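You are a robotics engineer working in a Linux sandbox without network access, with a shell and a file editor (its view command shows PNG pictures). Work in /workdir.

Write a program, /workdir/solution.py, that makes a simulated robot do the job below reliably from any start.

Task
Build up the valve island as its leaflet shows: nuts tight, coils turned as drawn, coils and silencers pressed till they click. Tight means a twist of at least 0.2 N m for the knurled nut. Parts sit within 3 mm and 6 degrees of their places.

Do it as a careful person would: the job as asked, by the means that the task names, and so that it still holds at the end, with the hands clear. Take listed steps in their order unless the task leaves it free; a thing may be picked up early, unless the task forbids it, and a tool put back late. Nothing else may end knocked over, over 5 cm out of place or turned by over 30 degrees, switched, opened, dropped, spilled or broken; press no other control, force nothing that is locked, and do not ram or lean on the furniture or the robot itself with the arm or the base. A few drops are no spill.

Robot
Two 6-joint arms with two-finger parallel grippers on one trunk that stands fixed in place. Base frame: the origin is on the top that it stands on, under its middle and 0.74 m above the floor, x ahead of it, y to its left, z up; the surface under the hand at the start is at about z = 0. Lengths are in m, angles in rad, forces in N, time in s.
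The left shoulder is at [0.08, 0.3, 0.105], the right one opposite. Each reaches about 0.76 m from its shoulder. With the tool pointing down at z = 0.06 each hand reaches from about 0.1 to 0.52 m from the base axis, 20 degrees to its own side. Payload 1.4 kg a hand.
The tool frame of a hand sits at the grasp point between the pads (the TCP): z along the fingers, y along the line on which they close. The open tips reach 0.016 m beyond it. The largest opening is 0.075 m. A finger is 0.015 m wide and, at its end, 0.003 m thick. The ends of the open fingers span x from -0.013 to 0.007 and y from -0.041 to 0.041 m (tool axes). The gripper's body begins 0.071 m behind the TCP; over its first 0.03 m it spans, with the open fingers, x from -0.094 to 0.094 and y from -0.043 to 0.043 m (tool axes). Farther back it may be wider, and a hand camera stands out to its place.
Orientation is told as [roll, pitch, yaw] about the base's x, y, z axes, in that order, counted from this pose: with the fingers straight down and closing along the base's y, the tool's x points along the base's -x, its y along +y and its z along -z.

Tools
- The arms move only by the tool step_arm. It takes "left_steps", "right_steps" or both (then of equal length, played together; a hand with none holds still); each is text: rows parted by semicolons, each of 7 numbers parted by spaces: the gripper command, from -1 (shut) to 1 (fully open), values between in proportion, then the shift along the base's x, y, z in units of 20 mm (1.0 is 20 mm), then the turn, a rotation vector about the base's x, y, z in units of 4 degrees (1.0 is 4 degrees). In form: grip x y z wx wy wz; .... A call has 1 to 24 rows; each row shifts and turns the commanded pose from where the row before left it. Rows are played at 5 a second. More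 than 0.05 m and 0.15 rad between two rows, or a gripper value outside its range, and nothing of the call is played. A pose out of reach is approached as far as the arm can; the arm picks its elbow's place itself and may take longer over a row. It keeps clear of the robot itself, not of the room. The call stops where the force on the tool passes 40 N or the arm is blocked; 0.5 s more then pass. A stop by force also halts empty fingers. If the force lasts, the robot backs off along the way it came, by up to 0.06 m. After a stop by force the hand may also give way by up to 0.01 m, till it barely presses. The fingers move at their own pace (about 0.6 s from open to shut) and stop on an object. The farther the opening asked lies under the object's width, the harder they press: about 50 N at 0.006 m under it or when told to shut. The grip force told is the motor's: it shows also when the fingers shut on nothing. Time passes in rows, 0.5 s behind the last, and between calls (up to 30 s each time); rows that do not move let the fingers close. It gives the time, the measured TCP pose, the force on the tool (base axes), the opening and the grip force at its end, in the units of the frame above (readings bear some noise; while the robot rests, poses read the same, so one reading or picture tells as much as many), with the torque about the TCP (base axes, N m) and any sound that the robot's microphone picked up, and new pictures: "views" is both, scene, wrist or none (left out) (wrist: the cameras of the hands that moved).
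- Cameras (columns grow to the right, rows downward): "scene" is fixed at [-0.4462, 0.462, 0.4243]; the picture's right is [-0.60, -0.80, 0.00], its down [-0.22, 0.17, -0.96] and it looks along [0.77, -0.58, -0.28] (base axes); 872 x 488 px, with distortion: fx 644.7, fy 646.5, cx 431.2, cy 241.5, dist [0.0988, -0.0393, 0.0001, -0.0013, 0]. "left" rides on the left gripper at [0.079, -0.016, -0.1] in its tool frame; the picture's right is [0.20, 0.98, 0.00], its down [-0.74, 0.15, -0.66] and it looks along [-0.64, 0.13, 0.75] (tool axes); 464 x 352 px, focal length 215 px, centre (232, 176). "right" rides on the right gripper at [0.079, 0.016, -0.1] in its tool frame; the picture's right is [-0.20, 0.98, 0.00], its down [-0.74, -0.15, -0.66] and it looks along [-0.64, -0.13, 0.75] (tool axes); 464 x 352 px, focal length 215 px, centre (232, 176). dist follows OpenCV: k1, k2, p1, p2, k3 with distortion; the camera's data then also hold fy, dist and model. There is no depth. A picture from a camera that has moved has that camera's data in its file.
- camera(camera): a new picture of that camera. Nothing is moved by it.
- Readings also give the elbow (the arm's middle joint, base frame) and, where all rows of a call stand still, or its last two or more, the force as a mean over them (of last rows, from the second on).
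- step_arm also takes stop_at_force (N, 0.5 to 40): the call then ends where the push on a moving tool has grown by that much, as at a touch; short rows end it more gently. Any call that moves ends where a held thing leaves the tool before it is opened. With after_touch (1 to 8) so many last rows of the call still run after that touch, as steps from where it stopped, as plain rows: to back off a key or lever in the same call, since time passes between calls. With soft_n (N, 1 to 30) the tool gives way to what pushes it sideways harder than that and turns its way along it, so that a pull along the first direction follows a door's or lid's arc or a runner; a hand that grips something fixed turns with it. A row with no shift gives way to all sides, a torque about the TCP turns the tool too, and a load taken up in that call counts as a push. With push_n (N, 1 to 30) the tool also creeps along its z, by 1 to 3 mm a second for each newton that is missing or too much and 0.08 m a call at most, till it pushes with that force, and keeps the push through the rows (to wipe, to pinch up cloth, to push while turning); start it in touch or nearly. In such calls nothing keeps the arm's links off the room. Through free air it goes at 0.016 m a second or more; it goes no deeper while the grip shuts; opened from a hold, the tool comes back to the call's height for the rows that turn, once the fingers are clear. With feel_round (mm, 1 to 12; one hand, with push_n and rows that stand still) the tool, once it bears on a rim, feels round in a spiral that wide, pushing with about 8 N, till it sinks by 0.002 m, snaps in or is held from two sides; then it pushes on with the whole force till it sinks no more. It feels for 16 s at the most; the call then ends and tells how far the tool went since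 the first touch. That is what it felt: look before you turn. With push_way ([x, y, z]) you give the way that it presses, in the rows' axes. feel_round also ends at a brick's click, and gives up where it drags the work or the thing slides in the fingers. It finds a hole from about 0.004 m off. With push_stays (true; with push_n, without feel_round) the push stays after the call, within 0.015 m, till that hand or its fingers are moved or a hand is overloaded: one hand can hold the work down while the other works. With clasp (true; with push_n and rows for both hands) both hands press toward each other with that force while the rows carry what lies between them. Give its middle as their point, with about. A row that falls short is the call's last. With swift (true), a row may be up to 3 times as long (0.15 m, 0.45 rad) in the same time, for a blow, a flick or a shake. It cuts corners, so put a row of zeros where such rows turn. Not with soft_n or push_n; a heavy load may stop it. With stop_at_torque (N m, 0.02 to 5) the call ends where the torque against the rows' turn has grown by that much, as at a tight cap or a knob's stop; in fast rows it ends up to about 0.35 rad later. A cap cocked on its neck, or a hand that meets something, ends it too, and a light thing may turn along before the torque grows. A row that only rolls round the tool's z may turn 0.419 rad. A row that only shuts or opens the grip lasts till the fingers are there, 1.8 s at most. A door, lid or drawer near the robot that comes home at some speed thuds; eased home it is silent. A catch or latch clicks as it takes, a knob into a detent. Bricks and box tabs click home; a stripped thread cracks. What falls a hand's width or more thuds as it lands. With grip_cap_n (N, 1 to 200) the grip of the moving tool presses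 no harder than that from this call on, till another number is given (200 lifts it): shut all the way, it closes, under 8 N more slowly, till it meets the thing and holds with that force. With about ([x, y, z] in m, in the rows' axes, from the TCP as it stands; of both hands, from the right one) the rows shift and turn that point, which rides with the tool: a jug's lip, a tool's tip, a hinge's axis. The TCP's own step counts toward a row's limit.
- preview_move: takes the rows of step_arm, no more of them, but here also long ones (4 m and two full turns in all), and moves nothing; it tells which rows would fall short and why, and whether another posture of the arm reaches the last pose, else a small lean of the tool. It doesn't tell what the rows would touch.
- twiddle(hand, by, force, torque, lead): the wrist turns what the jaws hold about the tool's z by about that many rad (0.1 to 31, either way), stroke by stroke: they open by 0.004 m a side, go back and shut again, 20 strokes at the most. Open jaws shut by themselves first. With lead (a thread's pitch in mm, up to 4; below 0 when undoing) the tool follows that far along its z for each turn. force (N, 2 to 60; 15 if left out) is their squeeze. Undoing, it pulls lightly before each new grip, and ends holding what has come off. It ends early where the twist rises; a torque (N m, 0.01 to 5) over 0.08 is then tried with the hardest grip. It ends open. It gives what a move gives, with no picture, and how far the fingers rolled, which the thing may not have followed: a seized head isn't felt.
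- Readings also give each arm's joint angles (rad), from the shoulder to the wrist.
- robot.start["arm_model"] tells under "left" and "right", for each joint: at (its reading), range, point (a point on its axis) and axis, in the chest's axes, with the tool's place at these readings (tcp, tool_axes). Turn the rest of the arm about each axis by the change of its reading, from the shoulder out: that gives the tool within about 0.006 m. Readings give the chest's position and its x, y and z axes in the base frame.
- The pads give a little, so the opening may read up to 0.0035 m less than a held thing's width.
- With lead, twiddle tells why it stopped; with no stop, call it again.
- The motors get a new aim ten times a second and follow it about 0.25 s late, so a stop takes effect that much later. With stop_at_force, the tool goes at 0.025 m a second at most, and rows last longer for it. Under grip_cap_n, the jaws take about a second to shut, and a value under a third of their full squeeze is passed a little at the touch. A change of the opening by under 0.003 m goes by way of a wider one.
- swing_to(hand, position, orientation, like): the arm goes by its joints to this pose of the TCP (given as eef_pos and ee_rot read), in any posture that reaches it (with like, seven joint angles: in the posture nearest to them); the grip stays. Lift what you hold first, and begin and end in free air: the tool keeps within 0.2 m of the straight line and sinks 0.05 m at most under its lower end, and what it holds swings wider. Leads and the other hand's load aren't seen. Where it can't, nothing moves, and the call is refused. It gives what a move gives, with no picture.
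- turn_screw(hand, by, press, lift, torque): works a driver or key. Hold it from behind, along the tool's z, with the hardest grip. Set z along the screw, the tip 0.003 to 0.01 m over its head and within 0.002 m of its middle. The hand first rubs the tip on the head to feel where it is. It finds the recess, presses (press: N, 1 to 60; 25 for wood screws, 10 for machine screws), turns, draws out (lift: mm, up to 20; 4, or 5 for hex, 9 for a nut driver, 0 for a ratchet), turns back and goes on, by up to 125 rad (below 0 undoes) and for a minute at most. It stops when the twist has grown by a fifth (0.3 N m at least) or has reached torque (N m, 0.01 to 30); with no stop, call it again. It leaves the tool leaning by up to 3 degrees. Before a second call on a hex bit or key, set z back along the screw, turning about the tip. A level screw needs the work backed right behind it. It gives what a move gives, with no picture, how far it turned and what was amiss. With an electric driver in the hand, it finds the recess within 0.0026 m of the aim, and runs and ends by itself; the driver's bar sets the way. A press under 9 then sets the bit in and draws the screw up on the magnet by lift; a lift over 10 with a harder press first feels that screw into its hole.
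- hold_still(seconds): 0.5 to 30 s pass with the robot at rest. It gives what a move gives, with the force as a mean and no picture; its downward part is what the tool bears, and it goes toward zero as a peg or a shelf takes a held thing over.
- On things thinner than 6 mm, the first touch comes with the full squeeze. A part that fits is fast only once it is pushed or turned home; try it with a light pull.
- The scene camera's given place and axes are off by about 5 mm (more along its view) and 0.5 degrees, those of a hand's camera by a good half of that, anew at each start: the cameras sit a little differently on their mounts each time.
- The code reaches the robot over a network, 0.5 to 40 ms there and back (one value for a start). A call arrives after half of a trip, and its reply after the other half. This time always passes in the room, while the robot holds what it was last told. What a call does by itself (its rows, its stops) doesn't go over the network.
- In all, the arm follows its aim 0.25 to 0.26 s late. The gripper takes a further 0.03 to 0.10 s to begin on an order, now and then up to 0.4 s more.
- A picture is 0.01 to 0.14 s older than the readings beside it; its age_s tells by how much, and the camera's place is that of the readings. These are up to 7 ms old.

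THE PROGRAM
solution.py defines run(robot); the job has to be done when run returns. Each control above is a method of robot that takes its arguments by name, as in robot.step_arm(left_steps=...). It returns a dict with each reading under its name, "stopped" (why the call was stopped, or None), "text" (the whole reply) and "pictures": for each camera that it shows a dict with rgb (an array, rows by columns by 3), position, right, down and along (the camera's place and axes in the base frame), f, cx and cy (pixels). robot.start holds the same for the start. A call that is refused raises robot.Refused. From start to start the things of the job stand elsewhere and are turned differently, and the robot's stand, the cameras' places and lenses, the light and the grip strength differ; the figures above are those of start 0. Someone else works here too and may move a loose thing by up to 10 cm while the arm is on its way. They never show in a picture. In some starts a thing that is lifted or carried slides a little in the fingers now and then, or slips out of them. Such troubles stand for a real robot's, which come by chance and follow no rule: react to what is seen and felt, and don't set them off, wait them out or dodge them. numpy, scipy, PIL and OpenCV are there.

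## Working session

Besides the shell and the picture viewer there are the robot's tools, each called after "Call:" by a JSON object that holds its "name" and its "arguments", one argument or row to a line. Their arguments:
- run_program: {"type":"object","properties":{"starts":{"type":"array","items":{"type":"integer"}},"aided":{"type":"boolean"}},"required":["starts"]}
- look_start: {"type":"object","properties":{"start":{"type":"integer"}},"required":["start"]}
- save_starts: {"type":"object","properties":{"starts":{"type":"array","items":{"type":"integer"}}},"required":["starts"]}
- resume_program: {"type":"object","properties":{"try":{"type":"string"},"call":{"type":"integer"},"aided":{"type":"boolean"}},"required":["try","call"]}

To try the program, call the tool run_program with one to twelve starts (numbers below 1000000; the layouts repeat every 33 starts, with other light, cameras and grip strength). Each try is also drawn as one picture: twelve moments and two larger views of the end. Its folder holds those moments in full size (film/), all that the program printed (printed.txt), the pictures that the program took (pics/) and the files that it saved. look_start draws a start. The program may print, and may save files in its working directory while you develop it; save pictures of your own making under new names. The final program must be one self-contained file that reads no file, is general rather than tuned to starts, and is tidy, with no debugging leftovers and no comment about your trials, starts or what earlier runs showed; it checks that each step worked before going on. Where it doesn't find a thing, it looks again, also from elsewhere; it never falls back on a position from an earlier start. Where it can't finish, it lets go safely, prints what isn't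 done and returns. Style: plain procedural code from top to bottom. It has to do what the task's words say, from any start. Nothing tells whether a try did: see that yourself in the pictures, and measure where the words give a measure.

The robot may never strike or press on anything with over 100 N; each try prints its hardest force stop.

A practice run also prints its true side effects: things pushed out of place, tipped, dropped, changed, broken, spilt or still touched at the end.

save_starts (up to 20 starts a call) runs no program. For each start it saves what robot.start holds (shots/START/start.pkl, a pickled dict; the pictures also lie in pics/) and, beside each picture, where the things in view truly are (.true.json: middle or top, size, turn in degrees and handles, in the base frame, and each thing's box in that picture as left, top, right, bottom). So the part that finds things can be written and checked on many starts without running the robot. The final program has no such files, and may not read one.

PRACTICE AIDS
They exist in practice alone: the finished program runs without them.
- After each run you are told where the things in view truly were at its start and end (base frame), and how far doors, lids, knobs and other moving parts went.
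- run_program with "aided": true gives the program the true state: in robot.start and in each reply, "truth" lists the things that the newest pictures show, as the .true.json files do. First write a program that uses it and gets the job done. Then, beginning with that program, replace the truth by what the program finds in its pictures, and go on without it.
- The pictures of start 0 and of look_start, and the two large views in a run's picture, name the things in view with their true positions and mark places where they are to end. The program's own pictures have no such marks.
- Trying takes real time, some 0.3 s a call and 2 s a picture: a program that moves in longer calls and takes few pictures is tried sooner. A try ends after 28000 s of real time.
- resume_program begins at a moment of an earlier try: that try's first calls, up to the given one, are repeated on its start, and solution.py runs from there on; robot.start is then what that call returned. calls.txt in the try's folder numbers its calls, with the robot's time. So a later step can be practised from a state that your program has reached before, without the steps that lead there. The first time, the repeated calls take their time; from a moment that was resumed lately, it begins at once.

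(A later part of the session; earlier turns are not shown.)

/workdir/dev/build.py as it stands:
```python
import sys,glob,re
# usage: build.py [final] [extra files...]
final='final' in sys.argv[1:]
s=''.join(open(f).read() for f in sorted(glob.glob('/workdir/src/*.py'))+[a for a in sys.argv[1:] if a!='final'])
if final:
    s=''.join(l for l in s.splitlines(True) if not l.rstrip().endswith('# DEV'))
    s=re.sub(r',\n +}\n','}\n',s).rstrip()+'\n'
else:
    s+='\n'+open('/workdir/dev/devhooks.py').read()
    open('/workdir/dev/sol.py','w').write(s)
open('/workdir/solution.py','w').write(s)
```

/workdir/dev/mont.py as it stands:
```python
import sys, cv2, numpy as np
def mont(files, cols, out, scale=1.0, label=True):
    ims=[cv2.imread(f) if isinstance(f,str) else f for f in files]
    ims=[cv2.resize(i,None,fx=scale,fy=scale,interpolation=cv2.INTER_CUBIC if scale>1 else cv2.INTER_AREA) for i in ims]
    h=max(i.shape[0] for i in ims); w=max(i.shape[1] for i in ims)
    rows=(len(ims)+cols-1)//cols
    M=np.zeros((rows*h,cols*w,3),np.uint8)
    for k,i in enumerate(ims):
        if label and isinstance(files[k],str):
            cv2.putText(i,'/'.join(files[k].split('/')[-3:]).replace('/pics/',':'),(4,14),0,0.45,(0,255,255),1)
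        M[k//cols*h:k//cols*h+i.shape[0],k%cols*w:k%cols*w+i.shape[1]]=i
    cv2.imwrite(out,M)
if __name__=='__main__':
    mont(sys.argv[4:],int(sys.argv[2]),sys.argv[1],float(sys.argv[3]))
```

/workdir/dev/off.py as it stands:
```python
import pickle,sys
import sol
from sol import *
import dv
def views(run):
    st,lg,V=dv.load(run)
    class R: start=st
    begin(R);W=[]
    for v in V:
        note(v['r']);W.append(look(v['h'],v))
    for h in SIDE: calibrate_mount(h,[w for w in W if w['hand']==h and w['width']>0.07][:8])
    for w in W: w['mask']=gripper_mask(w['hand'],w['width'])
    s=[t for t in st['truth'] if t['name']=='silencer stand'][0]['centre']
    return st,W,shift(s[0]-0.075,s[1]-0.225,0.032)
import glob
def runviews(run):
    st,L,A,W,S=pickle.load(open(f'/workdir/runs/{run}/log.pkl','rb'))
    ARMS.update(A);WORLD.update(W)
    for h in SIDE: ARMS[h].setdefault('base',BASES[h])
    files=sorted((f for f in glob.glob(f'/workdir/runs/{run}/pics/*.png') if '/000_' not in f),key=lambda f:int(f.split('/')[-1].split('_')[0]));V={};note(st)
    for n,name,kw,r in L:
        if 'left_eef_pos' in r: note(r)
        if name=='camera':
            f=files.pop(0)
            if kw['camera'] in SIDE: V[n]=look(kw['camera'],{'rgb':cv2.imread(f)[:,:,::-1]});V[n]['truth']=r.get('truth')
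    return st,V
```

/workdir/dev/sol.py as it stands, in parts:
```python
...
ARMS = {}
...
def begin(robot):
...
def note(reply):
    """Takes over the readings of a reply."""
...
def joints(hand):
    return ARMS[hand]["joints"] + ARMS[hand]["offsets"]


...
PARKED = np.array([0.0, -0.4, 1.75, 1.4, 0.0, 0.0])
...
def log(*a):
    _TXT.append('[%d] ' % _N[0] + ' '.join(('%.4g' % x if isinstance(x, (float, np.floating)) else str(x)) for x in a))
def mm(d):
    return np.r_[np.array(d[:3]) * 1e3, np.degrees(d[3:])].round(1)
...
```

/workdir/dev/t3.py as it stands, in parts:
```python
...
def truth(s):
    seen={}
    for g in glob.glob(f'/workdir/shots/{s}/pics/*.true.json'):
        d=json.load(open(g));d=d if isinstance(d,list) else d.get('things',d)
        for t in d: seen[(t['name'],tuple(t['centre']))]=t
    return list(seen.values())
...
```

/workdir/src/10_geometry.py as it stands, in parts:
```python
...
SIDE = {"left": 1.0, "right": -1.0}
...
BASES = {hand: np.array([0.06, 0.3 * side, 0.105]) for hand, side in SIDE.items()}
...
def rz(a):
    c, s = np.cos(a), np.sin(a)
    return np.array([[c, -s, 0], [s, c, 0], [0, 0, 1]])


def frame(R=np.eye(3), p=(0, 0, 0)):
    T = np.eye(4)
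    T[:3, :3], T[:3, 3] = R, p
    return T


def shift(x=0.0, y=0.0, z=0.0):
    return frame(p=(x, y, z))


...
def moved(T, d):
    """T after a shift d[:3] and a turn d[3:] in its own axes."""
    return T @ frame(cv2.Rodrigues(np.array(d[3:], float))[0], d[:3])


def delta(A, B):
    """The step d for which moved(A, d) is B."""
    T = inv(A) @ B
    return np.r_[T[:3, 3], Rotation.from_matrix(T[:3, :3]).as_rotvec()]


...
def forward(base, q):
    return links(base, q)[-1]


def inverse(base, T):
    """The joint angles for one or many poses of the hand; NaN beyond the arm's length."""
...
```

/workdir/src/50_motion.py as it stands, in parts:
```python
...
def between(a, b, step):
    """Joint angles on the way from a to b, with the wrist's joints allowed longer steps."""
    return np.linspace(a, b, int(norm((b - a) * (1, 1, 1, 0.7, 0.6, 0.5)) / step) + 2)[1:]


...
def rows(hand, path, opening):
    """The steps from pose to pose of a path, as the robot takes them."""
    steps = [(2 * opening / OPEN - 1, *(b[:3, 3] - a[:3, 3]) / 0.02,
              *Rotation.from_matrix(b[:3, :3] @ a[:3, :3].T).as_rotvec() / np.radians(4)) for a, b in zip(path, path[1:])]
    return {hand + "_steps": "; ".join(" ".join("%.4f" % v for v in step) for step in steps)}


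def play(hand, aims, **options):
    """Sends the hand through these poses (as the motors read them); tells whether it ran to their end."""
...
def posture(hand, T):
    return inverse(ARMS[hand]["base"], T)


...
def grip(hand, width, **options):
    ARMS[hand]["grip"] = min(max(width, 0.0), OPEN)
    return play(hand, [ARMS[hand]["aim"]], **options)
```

View /tmp/m.png

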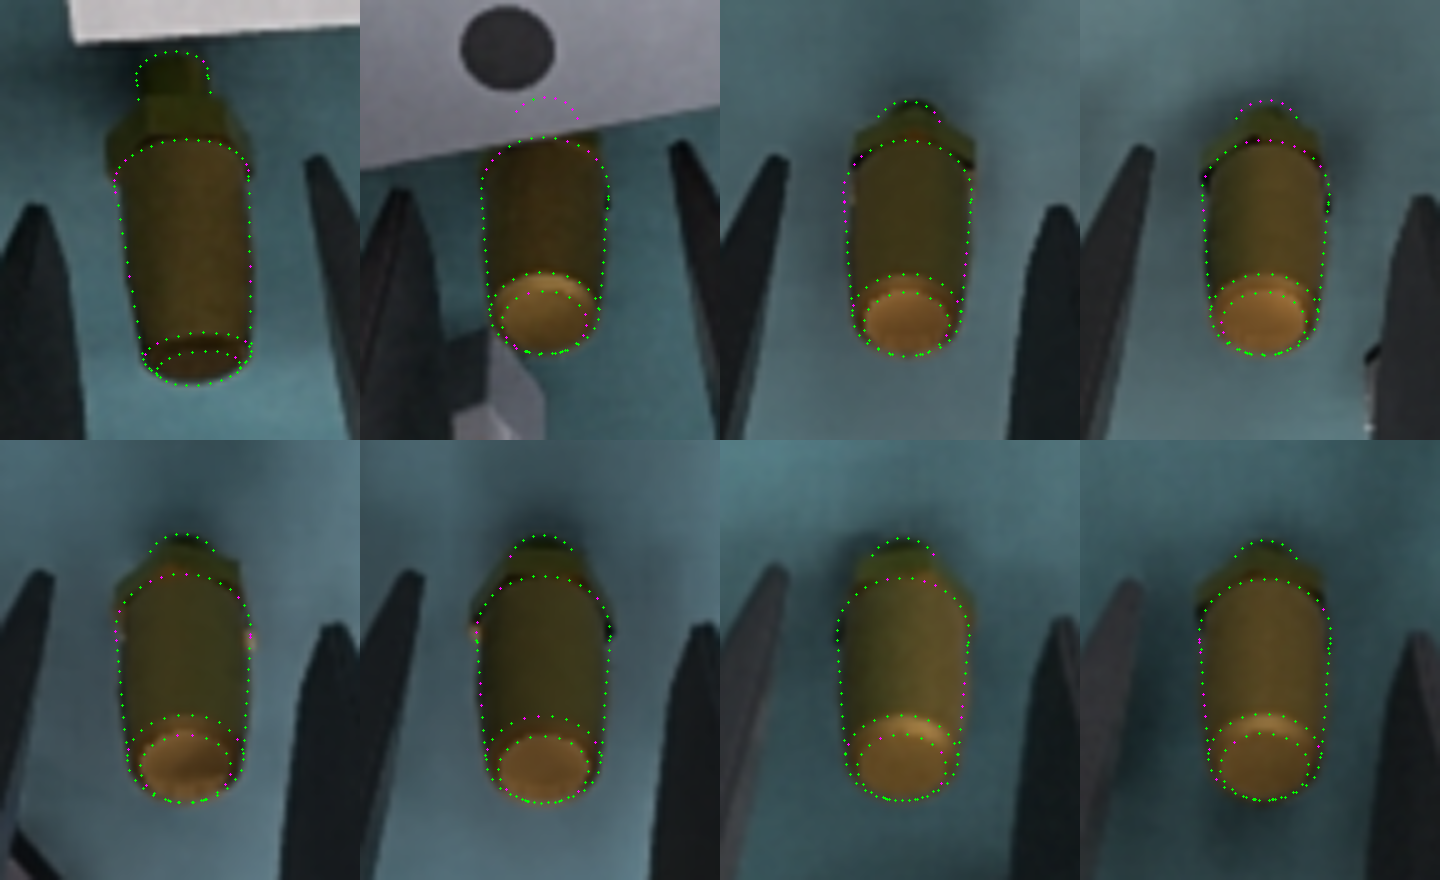

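```bash
cd /workdir
grep -h "FELT" -B3 runs/014_start{0,1,2}/log.txt | cut -c1-170 | head -40
cat > dev/exp9.py <<'E'

def run(robot):
    begin(robot)
    h='left';arm=ARMS[h];rng=np.random.default_rng(0)
    for base in (frame(rz(0.3),(0.3,0.25,0.15)),frame(rz(-0.6),(0.29,0.05,0.15))):
        play(h,[moved(arm['aim'],delta(arm['aim'],base)*k/10) for k in range(1,11)])
        for trial in range(4):
            goal=shift(*rng.normal(0,0.0015,3))@base
            aim=goal
            log('TRIAL')
            for i in range(5):
                play(h,[aim]*(1,1,3,5)[trial])
                e=delta(arm['read'],goal);log('ERR',mm(e),'joint lag',np.degrees(arm['joints']-inverse(BASES[h],aim)))
                aim=moved(aim,e*(0.0,0.7,0.7,0.7)[trial])
        for trial in range(2):
            play(h,[base]*3)
            log('DESCENT')
            for i in range(6):
                goal=shift(z=-0.002*i)@base
                play(h,[goal],**({'stop_at_force':14} if trial else {}))
                log('ERR',mm(delta(arm['read'],goal)),'joint lag',np.degrees(arm['joints']-inverse(BASES[h],goal)))
        for i in range(4):
            note(robot.hold_still(seconds=1));log('ERR still',mm(delta(arm['read'],goal)))
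E
python3 dev/build.py dev/exp9.py
```

```text
[755]   lowered 8.483 
[756]    <step_arm> {'the left tool went since the first touch': [-0.0007, -0.0009, -0.0001]}
[756] play left 4 {'push_n': 12, 'push_way': [0, 0, -1], 'feel_round': 3} lag [ 3.6  1.   0.2  0.2  2.6 -0.8] F [ 1.6 -1.7  8.5] T [ 0.04  0.05 -0.02] w 0.0145 59.2
[756]   FELT [ 2.6 -0.4 10.   0.2  2.8 -0.9] 
--
[766]   lowered 8.418 
[767]    <step_arm> {'the left tool went since the first touch': [-0.0008, -0.0001, 0.0]}
[767] play left 4 {'push_n': 12, 'push_way': [0, 0, -1], 'feel_round': 3} lag [ 1.4 -0.4  0.   0.8  2.3  0.3] F [ 0.6 -3.4  7. ] T [ 0.02 -0.02 -0.01] w 0.0145 59.1
[767]   FELT [ 2.8 -1.7  7.1  0.9  2.   0.1] 
--
[875]   lowered 7.521 
[876]    <step_arm> {'the left tool went since the first touch': [-0.0003, -0.0007, 0.0]}
[876] play left 4 {'push_n': 12, 'push_way': [0, 0, -1], 'feel_round': 3} lag [ 2.4 -0.5 -1.1  0.3  2.2 -0.9] F [1.5 0.3 9.1] T [ 0.   -0.04  0.02] w 0.0145 53.8
[876]   FELT [ 1.  -0.9  6.9  0.7  2.2 -0.9] 
```

Call:
{"name": "run_program", "arguments": {
  "starts": [3],
  "aided": true
}}

```text
start 3: the program ran to its end; ended at 81 s after 78 calls; force stops 0; side effects: none; picture: runs/015_start3/film.png
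truly, at the start (base frame, m): blue valve middle [0.178, 0.486, 0.026], turned -120.0 degrees; yellow valve middle [0.362, 0.498, 0.026], turned -78.0 degrees; red valve middle [0.158, 0.169, 0.026], turned 55.0 degrees; knurled nut middle [0.359, -0.222, 0.008], turned -151.0 degrees; solenoid coil middle [0.395, 0.301, 0.013], turned -162.0 degrees; solenoid coil middle [0.113, -0.136, 0.013], turned 70.0 degrees; solenoid coil middle [0.209, -0.117, 0.013], turned -168.0 degrees; silencer middle [0.279, 0.425, 0.022], turned 102.0 degrees; silencer middle [0.401, 0.243, 0.022], turned -159.0 degrees; silencer stand middle [0.365, 0.405, 0.009], turned -90.0 degrees; leaflet middle [0.574, 0.245, 0.133], turned -82.0 degrees; notebook middle [0.64, 0.65, 0.007], turned -82.0 degrees
truly, at the end (base frame, m): blue valve middle [0.178, 0.486, 0.026], turned -120.0 degrees; yellow valve middle [0.362, 0.498, 0.026], turned -78.0 degrees; red valve middle [0.158, 0.169, 0.026], turned 55.0 degrees; knurled nut middle [0.359, -0.222, 0.008], turned -151.0 degrees; solenoid coil middle [0.395, 0.301, 0.013], turned -162.0 degrees; solenoid coil middle [0.113, -0.136, 0.013], turned 70.0 degrees; solenoid coil middle [0.209, -0.117, 0.013], turned -168.0 degrees; silencer middle [0.279, 0.425, 0.022], turned 102.0 degrees; silencer middle [0.401, 0.243, 0.022], turned -159.0 degrees; leaflet middle [0.574, 0.245, 0.133], turned -82.0 degrees; silencer stand middle [0.365, 0.405, 0.009], turned -90.0 degrees
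```

```bash
cd /workdir && grep -vE "play left" runs/015_start3/log.txt | cut -c1-140
```

```text
[1] TRIAL
[2] ERR [-1.1  0.8 -1.1  0.1 -0.   0.2] joint lag [-0.01  0.29 -0.56  0.23 -0.1  -0.16]
[3] ERR [-1.2  0.8 -1.1  0.1 -0.   0.2] joint lag [-0.01  0.31 -0.59  0.23 -0.1  -0.17]
[4] ERR [-1.2  0.8 -1.1  0.1 -0.   0.2] joint lag [-0.01  0.31 -0.59  0.23 -0.1  -0.17]
[5] ERR [-1.3  0.8 -1.1  0.1 -0.   0.2] joint lag [-0.    0.33 -0.61  0.23 -0.1  -0.17]
[6] ERR [-1.3  0.8 -1.1  0.1 -0.   0.2] joint lag [-0.    0.33 -0.61  0.23 -0.1  -0.17]
[6] TRIAL
[7] ERR [-1.   0.9 -1.4  0.1 -0.   0.2] joint lag [-0.05  0.28 -0.61  0.28 -0.1  -0.12]
[8] ERR [ 1.4 -0.7 -0.4  0.1 -0.1  0.1] joint lag [ 0.06 -0.08 -0.19  0.3  -0.22 -0.29]
[9] ERR [ 0.7 -0.6 -0.6 -0.2  0.1 -0.3] joint lag [ 0.01 -0.23 -0.16  0.37  0.02  0.08]
[10] ERR [ 0.5 -0.2 -0.1 -0.2  0.1 -0.2] joint lag [-0.09 -0.33 -0.05  0.33  0.17  0.32]
[11] ERR [ 0.5  0.7  0.8 -0.2  0.   0.1] joint lag [-0.33 -0.25  0.07  0.21  0.26  0.38]
[11] TRIAL
[12] ERR [ 1.3  0.6 -1.1 -0.2  0.   0.1] joint lag [-0.32 -0.11 -0.12  0.31  0.16  0.2 ]
[13] ERR [ 0.2 -0.6 -0.4 -0.2  0.   0.2] joint lag [-0.25 -0.09 -0.16  0.36  0.27 -0.  ]
[14] ERR [ 0.1 -0.4 -0.3 -0.   0.3 -0.2] joint lag [-0.21 -0.4   0.09  0.15  0.34  0.24]
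[15] ERR [-0.5 -0.  -0.3  0.2  0.  -0.2] joint lag [-0.03 -0.31 -0.03  0.16  0.09  0.16]
[16] ERR [-0.4 -0.1 -0.3  0.2 -0.   0.2] joint lag [ 0.02 -0.28 -0.1   0.16 -0.   -0.17]
[16] TRIAL
[17] ERR [-1.1  0.2 -0.7  0.2 -0.   0.3] joint lag [ 0.14  0.18 -0.36  0.08 -0.21 -0.42]
[18] ERR [ 0.  -0.7 -0.8  0.2  0.  -0.1] joint lag [ 0.33  0.01 -0.31  0.17 -0.3  -0.41]
[19] ERR [ 0.9  0.8 -0.  -0.3  0.1 -0.1] joint lag [-0.14 -0.05 -0.23  0.18  0.05  0.13]
[20] ERR [ 0.3  0.1 -0.3 -0.3  0.2 -0.2] joint lag [-0.22 -0.12 -0.25  0.23  0.29  0.41]
[21] ERR [ 0.3 -0.1  0.1  0.  -0.1  0. ] joint lag [-0.13 -0.07 -0.24  0.28  0.15  0.25]
[22] DESCENT
[23] ERR [ 0.3  0.  -1.1  0.   0.  -0. ] joint lag [-0.03 -0.04 -0.21  0.25  0.    0.03]
[24] ERR [ 0.4 -0.  -1.6  0.   0.  -0. ] joint lag [-0.03 -0.06 -0.31  0.36  0.    0.03]
[25] ERR [ 0.7 -0.  -2.   0.  -0.1  0. ] joint lag [-0.03 -0.02 -0.41  0.54 -0.05  0.03]
[26] ERR [ 1.1  0.1 -1.2 -0.1 -0.2  0. ] joint lag [-0.11  0.04 -0.28  0.49  0.01  0.11]
[27] ERR [ 0.7 -0.3 -1.3 -0.1 -0.1  0. ] joint lag [-0.03 -0.02 -0.25  0.43  0.06  0.03]
[28] ERR [ 1.2 -0.3 -1.3 -0.1 -0.2  0. ] joint lag [-0.06 -0.01 -0.24  0.51  0.01  0.06]
[29] DESCENT
[30] ERR [ 0.8 -0.1  0.2  0.   0.   0.1] joint lag [-0.06 -0.17  0.22 -0.05  0.   -0.06]
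[31] ERR [ 1.2 -0.4 -0.1  0.  -0.1  0. ] joint lag [-0.01 -0.19  0.19  0.1  -0.05  0.01]
[32] ERR [ 1.   0.1 -0.3 -0.  -0.1  0.1] joint lag [-0.09 -0.08  0.03  0.15 -0.05 -0.02]
[33] ERR [ 1.5 -0.3 -0.5 -0.1 -0.2  0.1] joint lag [-0.1  -0.07  0.    0.33  0.01 -0.01]
[34] ERR [ 1.1  0.3 -0.5  0.   0.   0.1] joint lag [-0.16 -0.18  0.08  0.1   0.    0.05]
[35] ERR [ 1.5 -0.  -0.3 -0.1 -0.2  0.1] joint lag [-0.14 -0.05  0.02  0.28  0.01  0.02]
[36] ERR still [ 1.6 -0.1 -0.3 -0.1 -0.2  0.1]
[37] ERR still [ 1.6 -0.1 -0.3 -0.1 -0.2  0.1]
[38] ERR still [ 1.6 -0.1 -0.3 -0.1 -0.2  0.1]
[39] ERR still [ 1.6 -0.1 -0.3 -0.1 -0.2  0.1]
[40] TRIAL
[41] ERR [-0.5  0.9  0.   0.1 -0.3  0.1] joint lag [-0.06  0.46 -0.61  0.41 -0.17 -0.05]
[42] ERR [ 0.   0.8  0.4  0.1 -0.1  0.1] joint lag [-0.1   0.13 -0.06  0.04 -0.08 -0.01]
[43] ERR [ 0.   0.8  0.4  0.1 -0.1  0.1] joint lag [-0.1   0.13 -0.06  0.04 -0.08 -0.01]
[44] ERR [ 0.   0.8  0.4  0.1 -0.1  0.1] joint lag [-0.1   0.13 -0.06  0.04 -0.08 -0.01]
[45] ERR [ 0.   0.8  0.4  0.1 -0.1  0.1] joint lag [-0.1   0.13 -0.06  0.04 -0.08 -0.01]
[45] TRIAL
[46] ERR [0.6 1.1 0.6 0.2 0.2 0. ] joint lag [-0.1  -0.35  0.63 -0.49 -0.19  0.1 ]
[47] ERR [-0.6  0.5 -0.7  0.2  0.3  0. ] joint lag [-0.06 -0.38  0.43 -0.53 -0.3   0.05]
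[48] ERR [ 0.3  0.1 -0.8 -0.2 -0.1  0.1] joint lag [-0.18 -0.2   0.07 -0.09 -0.05  0.06]
[49] ERR [ 0.3 -0.3 -0.4 -0.2 -0.1  0. ] joint lag [-0.17 -0.16 -0.    0.04  0.04  0.09]
[50] ERR [ 0.  -0.7 -0.1 -0.1 -0.2 -0.1] joint lag [-0.08  0.04 -0.25  0.3   0.06  0.06]
[50] TRIAL
[51] ERR [ 0.2  1.3  0.3 -0.2 -0.2 -0.1] joint lag [-0.25  0.27 -0.29  0.27  0.12  0.3 ]
[52] ERR [ 0.6 -0.6 -0.7  0.2  0.2 -0.2] joint lag [-0.04 -0.26  0.25 -0.07 -0.04  0.25]
[53] ERR [-0.4  0.5 -1.   0.2  0.3  0.2] joint lag [-0.11 -0.26  0.04 -0.09 -0.11  0.04]
[54] ERR [ 0.6  0.2  1.  -0.1 -0.2  0.1] joint lag [-0.2  -0.2   0.29 -0.13 -0.    0.09]
[55] ERR [-0.8  0.1 -1.  -0.1  0.   0.1] joint lag [-0.23  0.09 -0.44  0.28  0.09  0.03]
[55] TRIAL
[56] ERR [ 0.8  0.5 -0.2  0.   0.1  0.2] joint lag [-0.14 -0.28  0.35 -0.18  0.02 -0.09]
[57] ERR [ 0.8  0.5 -0.2  0.   0.1  0.2] joint lag [-0.23 -0.48  0.6  -0.31  0.04 -0.16]
[58] ERR [-0.1 -0.6 -0.3 -0.   0.2 -0.2] joint lag [-0.1  -0.56  0.65 -0.41  0.07 -0.05]
[59] ERR [-0.3  0.4  0.5  0.  -0.1 -0.1] joint lag [-0.16 -0.31  0.45 -0.3   0.03  0.01]
[60] ERR [-0.3 -0.8 -0.1 -0.1 -0.2 -0.2] joint lag [-0.04 -0.08  0.09  0.04  0.11  0.05]
[61] DESCENT
[62] ERR [ 1.3 -0.5  0.2 -0.1 -0.4 -0.1] joint lag [0.02 0.08 0.01 0.33 0.03 0.04]
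[63] ERR [ 1.3  0.2  0.  -0.1 -0.3 -0.1] joint lag [-0.08 -0.01  0.07  0.25  0.05  0.14]
[64] ERR [ 1.5 -0.1 -1.1 -0.1 -0.3 -0.1] joint lag [-0.05 -0.02 -0.18  0.5   0.05  0.11]
[65] ERR [ 1.4  0.1 -0.4 -0.1 -0.3 -0.1] joint lag [-0.07 -0.01 -0.02  0.34  0.05  0.13]
[66] ERR [ 0.8 -0.2 -1.6 -0.1 -0.2 -0.1] joint lag [-0.02  0.11 -0.48  0.62  0.07  0.08]
[67] ERR [ 1.3 -0.2 -0.4 -0.1 -0.3 -0.2] joint lag [-0.01  0.   -0.04  0.34  0.05  0.18]
[68] DESCENT
[69] ERR [ 1.3 -0.1 -0.6  0.   0.  -0.1] joint lag [-0.02 -0.31  0.31 -0.    0.    0.08]
[70] ERR [ 1.2  0.1 -1.4  0.  -0.1 -0.1] joint lag [-0.04 -0.13 -0.11  0.36 -0.02  0.1 ]
[71] ERR [ 1.4  0.3 -0.7 -0.1 -0.2 -0.1] joint lag [-0.12 -0.1   0.01  0.28  0.08  0.17]
[72] ERR [ 0.6  0.9 -1.9  0.  -0.1 -0.1] joint lag [-0.13  0.09 -0.56  0.57 -0.02  0.19]
[73] ERR [ 0.2  0.  -1.4 -0.1 -0.1 -0.2] joint lag [-0.03  0.14 -0.51  0.5   0.09  0.2 ]
[74] ERR [ 0.7  0.4 -1.3 -0.1 -0.2 -0.1] joint lag [-0.11  0.11 -0.42  0.51  0.08  0.17]
[75] ERR still [-0.2  0.3 -1.6  0.  -0.1 -0.1]
[76] ERR still [-0.2  0.3 -1.6  0.  -0.1 -0.1]
[77] ERR still [-0.2  0.3 -1.6  0.  -0.1 -0.1]
[78] ERR still [-0.2  0.3 -1.6  0.  -0.1 -0.1]
[78] real s 23.92 cpu 0.8696
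```

```bash
cd /workdir
grep -h "again" runs/014_start*/log.txt | sed 's/\[[^]]*\]//2' | awk '{print $3, $5, $7, $9}' | python3 -c "
import sys,numpy as np,collections
D=collections.defaultdict(list)
for l in sys.stdin:
    k,*v=l.split();D[k].append(list(map(float,v)))
np.set_printoptions(precision=2,suppress=True,linewidth=200)
for k,v in D.items():
    v=np.array(v);sc=v[:,0]/np.clip(v[:,1]/.6,1e-3,1)/np.minimum(1,v[:,2]/.7+1e-6)
    print(k,len(v),'sure',np.percentile(v[:,0],[0,5,25,50]),'like',np.percentile(v[:,1],[0,5,25,50]),'score',np.percentile(sc,[0,5,25,50]))
    print(np.c_[v,sc][v[:,0]<.5].T)
"; grep -E "MOVE|FAILED|FOUND|again|<step" runs/014_start9/log.txt | cut -c1-190 | sed -n '30,120p'
```

```text
silencer 59 sure [0.52 0.52 0.66 0.74] like [0.62 0.84 0.89 0.9 ] score [0.52 0.52 0.66 0.74]
[]
valve 92 sure [0.   0.77 0.87 0.92] like [0.   0.7  0.82 0.93] score [0.   0.78 0.88 0.93]
[[0.   0.35 0.34]
 [0.   0.85 0.78]
 [1.   0.26 0.31]
 [0.   0.95 0.78]]
nut 130 sure [0.14 0.19 0.59 0.73] like [0.12 0.21 0.45 0.67] score [0.25 0.43 0.71 0.79]
[[0.47 0.28 0.17 0.31 0.44 0.49 0.23 0.48 0.25 0.16 0.39 0.25 0.43 0.28 0.26 0.19 0.14 0.14 0.2  0.42 0.14 0.44 0.2  0.38 0.18 0.28 0.48 0.45]
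 [0.38 0.21 0.12 0.26 0.32 0.33 0.2  0.33 0.23 0.37 0.36 0.19 0.43 0.45 0.38 0.16 0.29 0.3  0.14 0.32 0.23 0.8  0.14 0.31 0.33 0.21 0.33 0.32]
 [1.   1.   1.   1.   1.   1.   1.   1.   1.   0.8  1.   1.   1.   1.   1.   1.   1.   0.91 1.   1.   1.   1.   1.   1.   1.   1.   1.   1.  ]
 [0.75 0.8  0.9  0.72 0.84 0.88 0.7  0.86 0.66 0.25 0.66 0.78 0.6  0.38 0.41 0.72 0.29 0.27 0.85 0.79 0.37 0.44 0.84 0.75 0.33 0.79 0.87 0.83]]
coil 43 sure [0.52 0.64 0.86 0.9 ] like [0.39 0.45 0.67 0.72] score [0.8  0.82 0.88 0.9 ]
[]
[246] MOVE nut right cost 2.376 last True from [ 234.02 -239.88    7.89] to [276.29  30.2   60.02] w 0.044 lean 0.007027
[250]   again nut [-2.  -0.4 -0.5  0.   0.   0. ] sure 0.8313 like 0.7806 seen 1
[252]   again nut [-0.1  0.1  0.  -0.  -0.  -0. ] sure 0.83 like 0.6621 seen 1
[254]   again nut [ 0.7  0.9 -0.4  0.  -0.   0. ] sure 0.1996 like 0.1408 seen 1
[256]   PICK FAILED
[260] FOUND grey nut [ 230.41 -242.95    7.18] tilt 0.05116 4.279 0.8289
[306] MOVE nut right cost 2.376 last True from [ 230.41 -242.95    7.18] to [276.29  30.2   60.02] w 0.044 lean 0.04555
[308]   again nut [ 0.9  2.  -0.5 -0.   0.   0. ] sure 0.7831 like 0.7124 seen 1
[310]   again nut [ 0.4  1.  -0.1 -0.  -0.  -0. ] sure 0.74 like 0.661 seen 1
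[312]   again nut [-0.3  1.   0.2 -0.1  0.  -0. ] sure 0.4243 like 0.321 seen 1
[314]   PICK FAILED
[318] FOUND grey nut [ 234.28 -240.55    7.59] tilt 0.03212 4.151 0.8889
[364] MOVE nut right cost 2.376 last True from [ 234.28 -240.55    7.59] to [276.29  30.2   60.02] w 0.044 lean 0.01042
[366]   again nut [-0.8  1.2 -1.1  0.   0.1 -0. ] sure 0.8072 like 0.7961 seen 1
[368]   again nut [ 0.6 -0.2 -0.4  0.   0.   0. ] sure 0.7879 like 0.7293 seen 1
[370]   again nut [ 8.6 -0.6  0.5  0.   0.  -0. ] sure 0.1435 like 0.2316 seen 1
[372]   PICK FAILED
[376] FOUND grey nut [ 232.79 -240.96    7.48] tilt 0.007551 4.404 0.9333
[422] MOVE nut right cost 2.377 last True from [ 232.79 -240.96    7.48] to [276.29  30.2   60.02] w 0.044 lean -0.006289
[424]   again nut [-1.5 -0.8 -0.9 -0.   0.  -0. ] sure 0.6747 like 0.8371 seen 1
[426]   again nut [ 0.9  0.4 -0.7  0.   0.  -0. ] sure 0.65 like 0.8218 seen 1
[428]   again nut [-0.8  1.5  0.4 -0.  -0.  -0. ] sure 0.7105 like 0.6044 seen 1
[430]   again nut [-0.5  0.2  0.1 -0.   0.   0. ] sure 0.6427 like 0.5325 seen 1
[500]    <step_arm> {'stopped': 'stopped in row 15 (left hand): the torque grew by the amount asked; the commanded pose is now the measured one'}
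[508]    <step_arm> {'stopped': 'stopped in row 3 (left hand): the torque grew by the amount asked; the commanded pose is now the measured one'}
[537] MOVE nut right cost 2.306 last True from [ 379.01 -110.07    7.89] to [276.42 -19.8   60.02] w 0.044 lean -0.01225
[540]   again nut [-1.8 -0.8 -0.4 -0.   0.   0. ] sure 0.6471 like 0.7506 seen 1
[542]   again nut [ 6.1 -0.6  0.1  0.   0.   0. ] sure 0.4433 like 0.8001 seen 1
[544]   PICK FAILED
[548] FOUND grey nut [ 377.88 -109.79    7.45] tilt 0.01002 3.565 0.8442
[566] MOVE nut right cost 2.312 last True from [ 377.88 -109.79    7.45] to [276.42 -19.8   60.02] w 0.044 lean 0.01002
[568]   again nut [ 0.5 -0.8 -0.3 -0.  -0.  -0. ] sure 0.7349 like 0.8317 seen 1
[570]   again nut [ 0.9 -0.3 -1.   0.   0.   0. ] sure 0.6122 like 0.8302 seen 1
[572]   again nut [-0.7  1.7  0.4 -0.   0.  -0. ] sure 0.6027 like 0.4164 seen 1
[638]    <step_arm> {'stopped': 'stopped in row 14 (right hand): the torque grew by the amount asked; the commanded pose is now the measured one'}
[667] MOVE nut right cost 2.362 last True from [  66.23 -167.8     7.47] to [276.55 -69.8   60.02] w 0.044 lean 0.01315
[670]   again nut [-0.7  2.8  0.4 -0.  -0.   0. ] sure 0.8353 like 0.6204 seen 1
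[673]   again nut [ 0.5  0.7  0.2  0.  -0.   0. ] sure 0.1999 like 0.1433 seen 1
[675]   PICK FAILED
[680] FOUND grey nut [  64.76 -166.54    7.27] tilt 0.04474 4.667 0.8472
[795] MOVE nut left cost 3.083 last True from [  64.76 -166.54    7.27] to [276.55 -69.8   60.02] w 0.044 lean -15.04
[800]   again nut [ 7.2 -1.6  0.   0.   0.  -0. ] sure 0.6712 like 0.619 seen 0.869
[803]   PICK FAILED
[968] MOVE nut right cost 4.039 last True from [  63.2  -173.72    7.29] to [276.55 -69.8   60.02] w 0.044 lean -0.002635
[973]   again nut [ 6.7  2.5 -0.2  0.  -0.  -0. ] sure 0.9048 like 0.6155 seen 1
[975]    <step_arm> {'right hand out of reach, approached as far as the arm can': "row 3 (row 3: the arm would meet the robot's body; short by 0.007 m and 0.0 rad)"}
[977]   PICK FAILED
[1097] MOVE nut left cost 3.307 last True from [  64.41 -166.69    7.05] to [276.55 -69.8   60.02] w 0.044 lean 7.48
[1102]   again nut [ 0.2 -0.8 -0.1 -0.   0.   0. ] sure 0.3833 like 0.3079 seen 1
[1104]   PICK FAILED
[1111] FOUND grey nut [  63.11 -168.3     7.76] tilt 0.05652 5.351 0.9079
[1266] MOVE nut left cost 3.651 last True from [  63.11 -168.3     7.76] to [276.55 -69.8   60.02] w 0.044 lean 7.508
[1270]   again nut [ 1.2  0.9  0.  -0.   0.  -0. ] sure 0.9259 like 0.9056 seen 1
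[1273]   PICK FAILED
[1376] MOVE nut right cost 2.949 last True from [  61.8  -169.01    7.79] to [276.55 -69.8   60.02] w 0.044 lean -7.464
[1381]   again nut [ 1.7 -3.6 -0.4  0.  -0.   0. ] sure 0.8588 like 0.7269 seen 1
[1384]   PICK FAILED
[1505] MOVE nut left cost 3.241 last True from [  62.77 -165.19    7.42] to [276.55 -69.8   60.02] w 0.044 lean -15.04
[1510]   again nut [-2.8  5.5  0.1  0.   0.  -0. ] sure 0.1814 like 0.3265 seen 1
[1512]   PICK FAILED
[1518] FOUND grey nut [  63.31 -168.22    7.31] tilt 0.03649 2 0.8
[1738] MOVE nut right cost 4.282 last True from [  63.31 -168.22    7.31] to [276.55 -69.8   60.02] w 0.044 lean -0.02247
[1740]   again nut [ 1.8 -0.3  0.  -0.  -0.   0. ] sure 0.8072 like 0.6371 seen 1
[1743]   again nut [ 0.2  0.9  0.5  0.  -0.   0. ] sure 0.2792 like 0.2121 seen 1
[1745]   PICK FAILED
[1749] FOUND grey nut [  64.43 -167.82    6.89] tilt 0.0334 4.618 0.9167
[1954] MOVE nut left cost 4.311 last True from [  64.43 -167.82    6.89] to [276.55 -69.8   60.02] w 0.044 lean -14.98
[1959]   again nut [ 6.4 -0.9 -0.4 -0.   0.   0. ] sure 0.6712 like 0.608 seen 0.869
[1962]   PICK FAILED
[2336] MOVE nut right cost 5.013 last True from [  63.54 -174.2     6.45] to [276.55 -69.8   60.02] w 0.036 lean 0.0338
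[2341]   again nut [-0.4  6.3  0.5  0.  -0.   0. ] sure 0.8929 like 0.7184 seen 1
[2344]   PICK FAILED
[2555] MOVE nut left cost 4.404 last True from [  63.1  -167.93    6.97] to [276.55 -69.8   60.02] w 0.044 lean -7.534
[2560]   again nut [ 2.5 -0.2  1.2 -0.  -0.   0. ] sure 0.6966 like 0.6072 seen 1
[2563]   PICK FAILED
[2620] MOVE nut right cost 2.654 last True from [  65.32 -166.87    8.13] to [276.55 -69.8   60.02] w 0.044 lean 0.01719
[2625]   again nut [ 2.6 -1.3  0.3  0.  -0.   0. ] sure 0.9157 like 0.7566 seen 1
[2628]   PICK FAILED
[2797] MOVE nut right cost 3.52 last True from [  62.75 -165.62    8.46] to [276.55 -69.8   60.02] w 0.044 lean 22.47
[2799]   again nut [-2.  -1.2  0.5 -0.  -0.   0. ] sure 0.4754 like 0.326 seen 1
[2801]   PICK FAILED
[2806] FOUND grey nut [  64.33 -167.08    6.61] tilt 0.08803 3.031 0.8806
[2992] MOVE nut left cost 4.41 last True from [  64.33 -167.08    6.61] to [276.55 -69.8   60.02] w 0.044 lean 7.494
[2998]   again nut [-0.2  0.   0.3  0.   0.   0. ] sure 0.4478 like 0.3232 seen 1
[3000]   PICK FAILED
```

```bash
cd /workdir/dev && cat > t17.py <<'E'
from off import *
from mont import mont
st,V=runviews('014_start9')
ims=[]
for n in (254,312,370,542,572,673,1510,2799):
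    im=V[n]['rgb'][:,:,::-1]
    o=cv2.imread(f'../runs/014_start9/v{n:04d}_again.jpg')[80:440,300:620]
    m=cv2.resize(V[n]['colours']['grey'][40:220,150:310]*255,None,fx=2,fy=2)
    ims.append(np.vstack([o,np.dstack([m]*3)]))
mont(ims,4,'/tmp/m.png')
E
python3 t17.py
```

```text
(no output)
```

View /tmp/m.png

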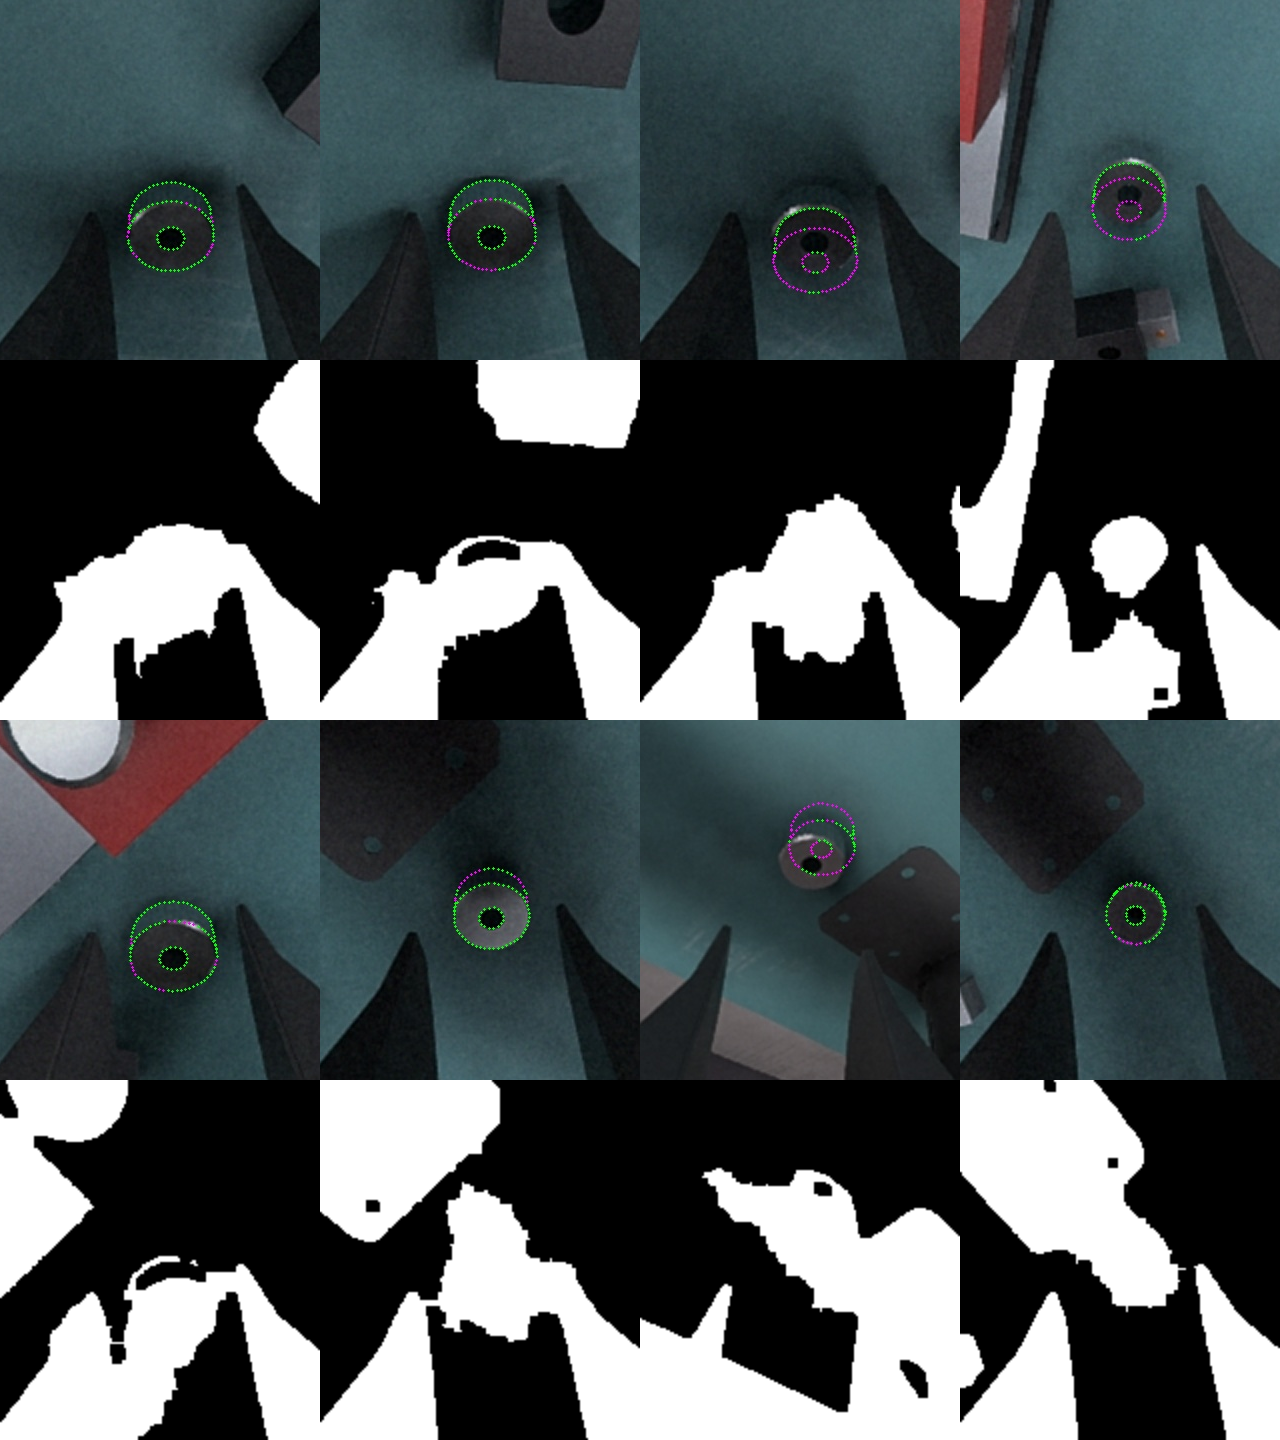

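```bash
cd /workdir/dev && cat exp8.py t14.py; python3 t14.py | head -70; python3 - <<'E'
from t3 import *
for s in range(20):
    o=[]
    for t in truth(s):
        k=t['name'].split()[-1]
        if k in('nut','coil','valve','silencer'):
            x,y=t['centre'][:2];d=np.hypot(max(0,abs(x-.06)-.036),max(0,abs(abs(y)-.3)-.1))
            if d<.07 or np.hypot(x,y)<.16: o.append((k,x,y,round(d,3)))
    print(s,len([t for t in truth(s) if t['name'].split()[-1] in('nut','coil','valve','silencer')]),o)
E
```

```text
def run(robot):
    import pickle
    begin(robot);rng=np.random.default_rng(1);out=[]
    for hand in SIDE:
        play(hand, [forward(BASES[hand], q) for q in between(joints(hand), PARKED, 0.06)])
    def row(a,b,w): return " ".join("%.4f"%v for v in (2*w/OPEN-1,*((b[:3,3]-a[:3,3])/0.02),*(Rotation.from_matrix(b[:3,:3]@a[:3,:3].T).as_rotvec()/np.radians(4))))
    for w,N in ((0.04,700),(0.0,150),(0.075,150)):
      for hand in SIDE: grip(hand,w)
      for i in range(N):
        hand='right' if i%3 else 'left'
        while True:
            p=np.array([rng.uniform(-0.03,0.18),rng.uniform(-0.47,0.05) if i%2 else rng.uniform(-.22,-.12),0.012]);r=p-BASES[hand]
            T=frame(rz(np.arctan2(r[1],r[0])+rng.uniform(-2,2))@ry(rng.uniform(-.9,.7)),p);U=shift(z=0.09)@T
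            if min(leeway(hand,T),leeway(hand,U))>0.03 and norm((T@(0.044,0,0.1663,1))[:2]-BASES[hand][:2])>0.12: break
        a=ARMS[hand]['aim'];Q=np.linspace(joints(hand),posture(hand,U),5)[1:]
        P=[a]+[forward(BASES[hand],q) for q in Q]+[shift(z=z)@T for z in np.arange(0.085,-0.001,-0.005)]
        try: r=robot.preview_move(**{hand+'_steps':'; '.join(row(x,y,w) for x,y in zip(P,P[1:]))})
        except robot.Refused as e: r={'text':'REF '+str(e)}
        out.append((hand,w,np.array(P[1:]),{k:v for k,v in r.items() if isinstance(v,str)}))
    pickle.dump(out,open('prev.pkl','wb'))
import pickle,re,collections
from sol import *
D=pickle.load(open('/workdir/runs/013_start9/prev.pkl','rb'))
S=[]
for h,w,P,r in D:
    m=re.search(r'\(row (\d+): ([a-z \']+); short by ([\d.]+)',r['text'])
    if not m: S.append((h,w,P[-1],0));continue
    k=int(m.group(1))
    if k>5 and 'body' in m.group(2): S.append((h,w,shift(z=float(m.group(3)))@P[k-1],1))
if __name__=='__main__':
  ims=[]
  for W in (0.04,0,0.075):
    im=np.full((420,1100,3),255,np.uint8)
    px=lambda p:(int(100-p[1]*2000),int(370-p[0]*2000))
    cv2.rectangle(im,px((.024,-.2)),px((.096,-.4)),(0,0,0));cv2.circle(im,px((0,0)),104,0)
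    for h,w,T,c in S:
        if w==W:
            if c: cv2.putText(im,'%d'%(T[2,3]*1e3),px(T[:2,3]),0,.4,(0,0,255) if h=='right' else (255,0,0))
            else: cv2.circle(im,px(T[:2,3]),2,(0,160,0),-1)
    ims.append(im)
  cv2.imwrite('/tmp/m.png',np.vstack(ims))
0 11 [('valve', 0.151, 0.209, np.float64(0.055)), ('valve', 0.127, 0.015, np.float64(0.188)), ('nut', 0.05, -0.14, np.float64(0.06))]
1 10 [('nut', 0.091, 0.0, np.float64(0.2))]
2 10 []
3 9 [('valve', 0.158, 0.169, np.float64(0.069)), ('coil', 0.113, -0.136, np.float64(0.066))]
4 10 [('valve', 0.126, -0.082, np.float64(0.122)), ('valve', 0.136, 0.164, np.float64(0.054)), ('nut', 0.145, -0.314, np.float64(0.049))]
5 10 [('valve', 0.122, 0.089, np.float64(0.114))]
6 11 [('coil', 0.115, -0.009, np.float64(0.192))]
7 11 [('valve', 0.067, 0.464, np.float64(0.064)), ('coil', 0.08, 0.087, np.float64(0.113)), ('silencer', 0.158, 0.366, np.float64(0.062))]
8 11 [('coil', 0.114, 0.184, np.float64(0.024)), ('silencer', 0.123, 0.345, np.float64(0.027))]
9 10 []
10 11 [('coil', 0.103, -0.467, np.float64(0.067)), ('nut', 0.158, -0.238, np.float64(0.062))]
11 11 [('valve', 0.117, -0.031, np.float64(0.17))]
12 11 []
13 10 [('silencer', 0.133, -0.166, np.float64(0.05))]
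14 11 [('valve', 0.148, 0.034, np.float64(0.174))]
15 11 [('valve', 0.123, -0.089, np.float64(0.114)), ('nut', 0.13, -0.211, np.float64(0.034))]
16 11 [('coil', 0.124, -0.016, np.float64(0.186))]
17 10 [('valve', 0.098, 0.464, np.float64(0.064)), ('valve', 0.132, 0.21, np.float64(0.036)), ('coil', 0.098, 0.046, np.float64(0.154)), ('nut', 0.143, -0.037, np.float64(0.17))]
18 11 [('valve', 0.045, 0.143, np.float64(0.057))]
19 9 [('valve', 0.137, 0.149, np.float64(0.065)), ('coil', 0.148, -0.237, np.float64(0.052))]
```

```bash
cd /workdir && cat > dev/exp9.py <<'E'

def run(robot):
    begin(robot)
    for hand in SIDE:
        play(hand, [forward(BASES[hand], q) for q in between(joints(hand), PARKED, 0.06)])
    hand='right';arm=ARMS[hand]
    for cur in (0.075,0.0):
        grip(hand,cur)
        for yaw in (1.57,0.2):
          for w in (0.075,0.0):
            poses=[frame(rz(yaw),(0.063,-0.13,0.09))]+[frame(rz(yaw),(0.063,y,0.02)) for y in (-.13,-.14,-.15,-.155,-.16,-.165,-.17,-.175,-.18,-.16,-.13)]
            way = np.linspace(joints(hand), posture(hand, poses[0]), 4)[1:-1]
            path = [arm["aim"]] + [forward(BASES[hand], q) for q in way] + poses
            log(cur,yaw,w,robot.preview_move(**rows(hand,path,w))['text'][:330])
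E
python3 dev/build.py dev/exp9.py
```

```text
(no output)
```

Call:
{"name": "run_program", "arguments": {
  "starts": [8],
  "aided": true
}}

```text
start 8: the program ran to its end; ended at 10 s after 12 calls; force stops 0; side effects: none; picture: runs/016_start8/film.png
truly, at the start (base frame, m): blue valve middle [0.158, 0.617, 0.026], turned 59.0 degrees; yellow valve middle [0.282, 0.649, 0.026], turned 160.0 degrees; red valve middle [0.139, 0.531, 0.026], turned -102.0 degrees; knurled nut middle [0.244, -0.041, 0.008], turned -102.0 degrees; solenoid coil middle [0.114, 0.184, 0.013], turned 136.0 degrees; knurled nut middle [0.244, -0.092, 0.008], turned -64.0 degrees; solenoid coil middle [0.178, -0.085, 0.013], turned -83.0 degrees; knurled nut middle [0.364, 0.3, 0.008], turned -144.0 degrees; solenoid coil middle [0.316, -0.035, 0.013], turned 130.0 degrees; silencer middle [0.123, 0.345, 0.022], turned -140.0 degrees; silencer middle [0.19, 0.388, 0.022], turned -92.0 degrees; leaflet middle [0.586, 0.319, 0.133], turned -103.0 degrees; silencer stand middle [0.365, 0.505, 0.009], turned -90.0 degrees
truly, at the end (base frame, m): blue valve middle [0.158, 0.617, 0.026], turned 59.0 degrees; yellow valve middle [0.282, 0.649, 0.026], turned 160.0 degrees; red valve middle [0.139, 0.531, 0.026], turned -102.0 degrees; knurled nut middle [0.244, -0.041, 0.008], turned -102.0 degrees; solenoid coil middle [0.114, 0.184, 0.013], turned 136.0 degrees; knurled nut middle [0.244, -0.092, 0.008], turned -64.0 degrees; solenoid coil middle [0.178, -0.085, 0.013], turned -83.0 degrees; knurled nut middle [0.364, 0.3, 0.008], turned -144.0 degrees; solenoid coil middle [0.316, -0.035, 0.013], turned 130.0 degrees; silencer middle [0.123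, 0.345, 0.022], turned -140.0 degrees; silencer middle [0.19, 0.388, 0.022], turned -92.0 degrees; silencer stand middle [0.365, 0.505, 0.009], turned -90.0 degrees; leaflet middle [0.586, 0.319, 0.133], turned -103.0 degrees
```

```bash
cd /workdir && grep -v "<prev\|play" runs/016_start8/log.txt | cut -c1-300
```

```text
[4] 0.075 1.57 0.075 right hand would fall short: row 5, 6, 7, 8, 9, 10, 11, 12, 13 (row 5: the arm would meet the robot's body; short by 0.005 m and 0.0 rad; another posture of the arm reaches the last pose)
[5] 0.075 1.57 0 right hand would fall short: row 5, 6, 7, 8, 9, 10, 11, 12, 13 (row 5: the arm would meet the robot's body; short by 0.005 m and 0.0 rad; another posture of the arm reaches the last pose)
[6] 0.075 0.2 0.075 right hand would fall short: row 5, 6, 7, 8, 9, 10, 11, 12, 13 (row 5: the arm would meet the robot's body; short by 0.009 m and 0.0 rad; another posture of the arm reaches the last pose)
[7] 0.075 0.2 0 right hand would fall short: row 5, 6, 7, 8, 9, 10, 11, 12, 13 (row 5: the arm would meet the robot's body; short by 0.009 m and 0.0 rad; another posture of the arm reaches the last pose)
[9] 0 1.57 0.075 right hand would fall short: row 5, 6, 7, 8, 9, 10, 11, 12, 13 (row 5: the arm would meet the robot's body; short by 0.005 m and 0.0 rad; another posture of the arm reaches the last pose)
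[10] 0 1.57 0 right hand would fall short: row 5, 6, 7, 8, 9, 10, 11, 12, 13 (row 5: the arm would meet the robot's body; short by 0.005 m and 0.0 rad; another posture of the arm reaches the last pose)
[11] 0 0.2 0.075 right hand would fall short: row 11, 12 (row 11: the arm would meet the robot's body; short by 0.007 m and 0.0 rad; another posture of the arm reaches the last pose)
[12] 0 0.2 0 right hand would fall short: row 11, 12 (row 11: the arm would meet the robot's body; short by 0.007 m and 0.0 rad; another posture of the arm reaches the last pose)
[12] real s 3.641 cpu 0.4754
```

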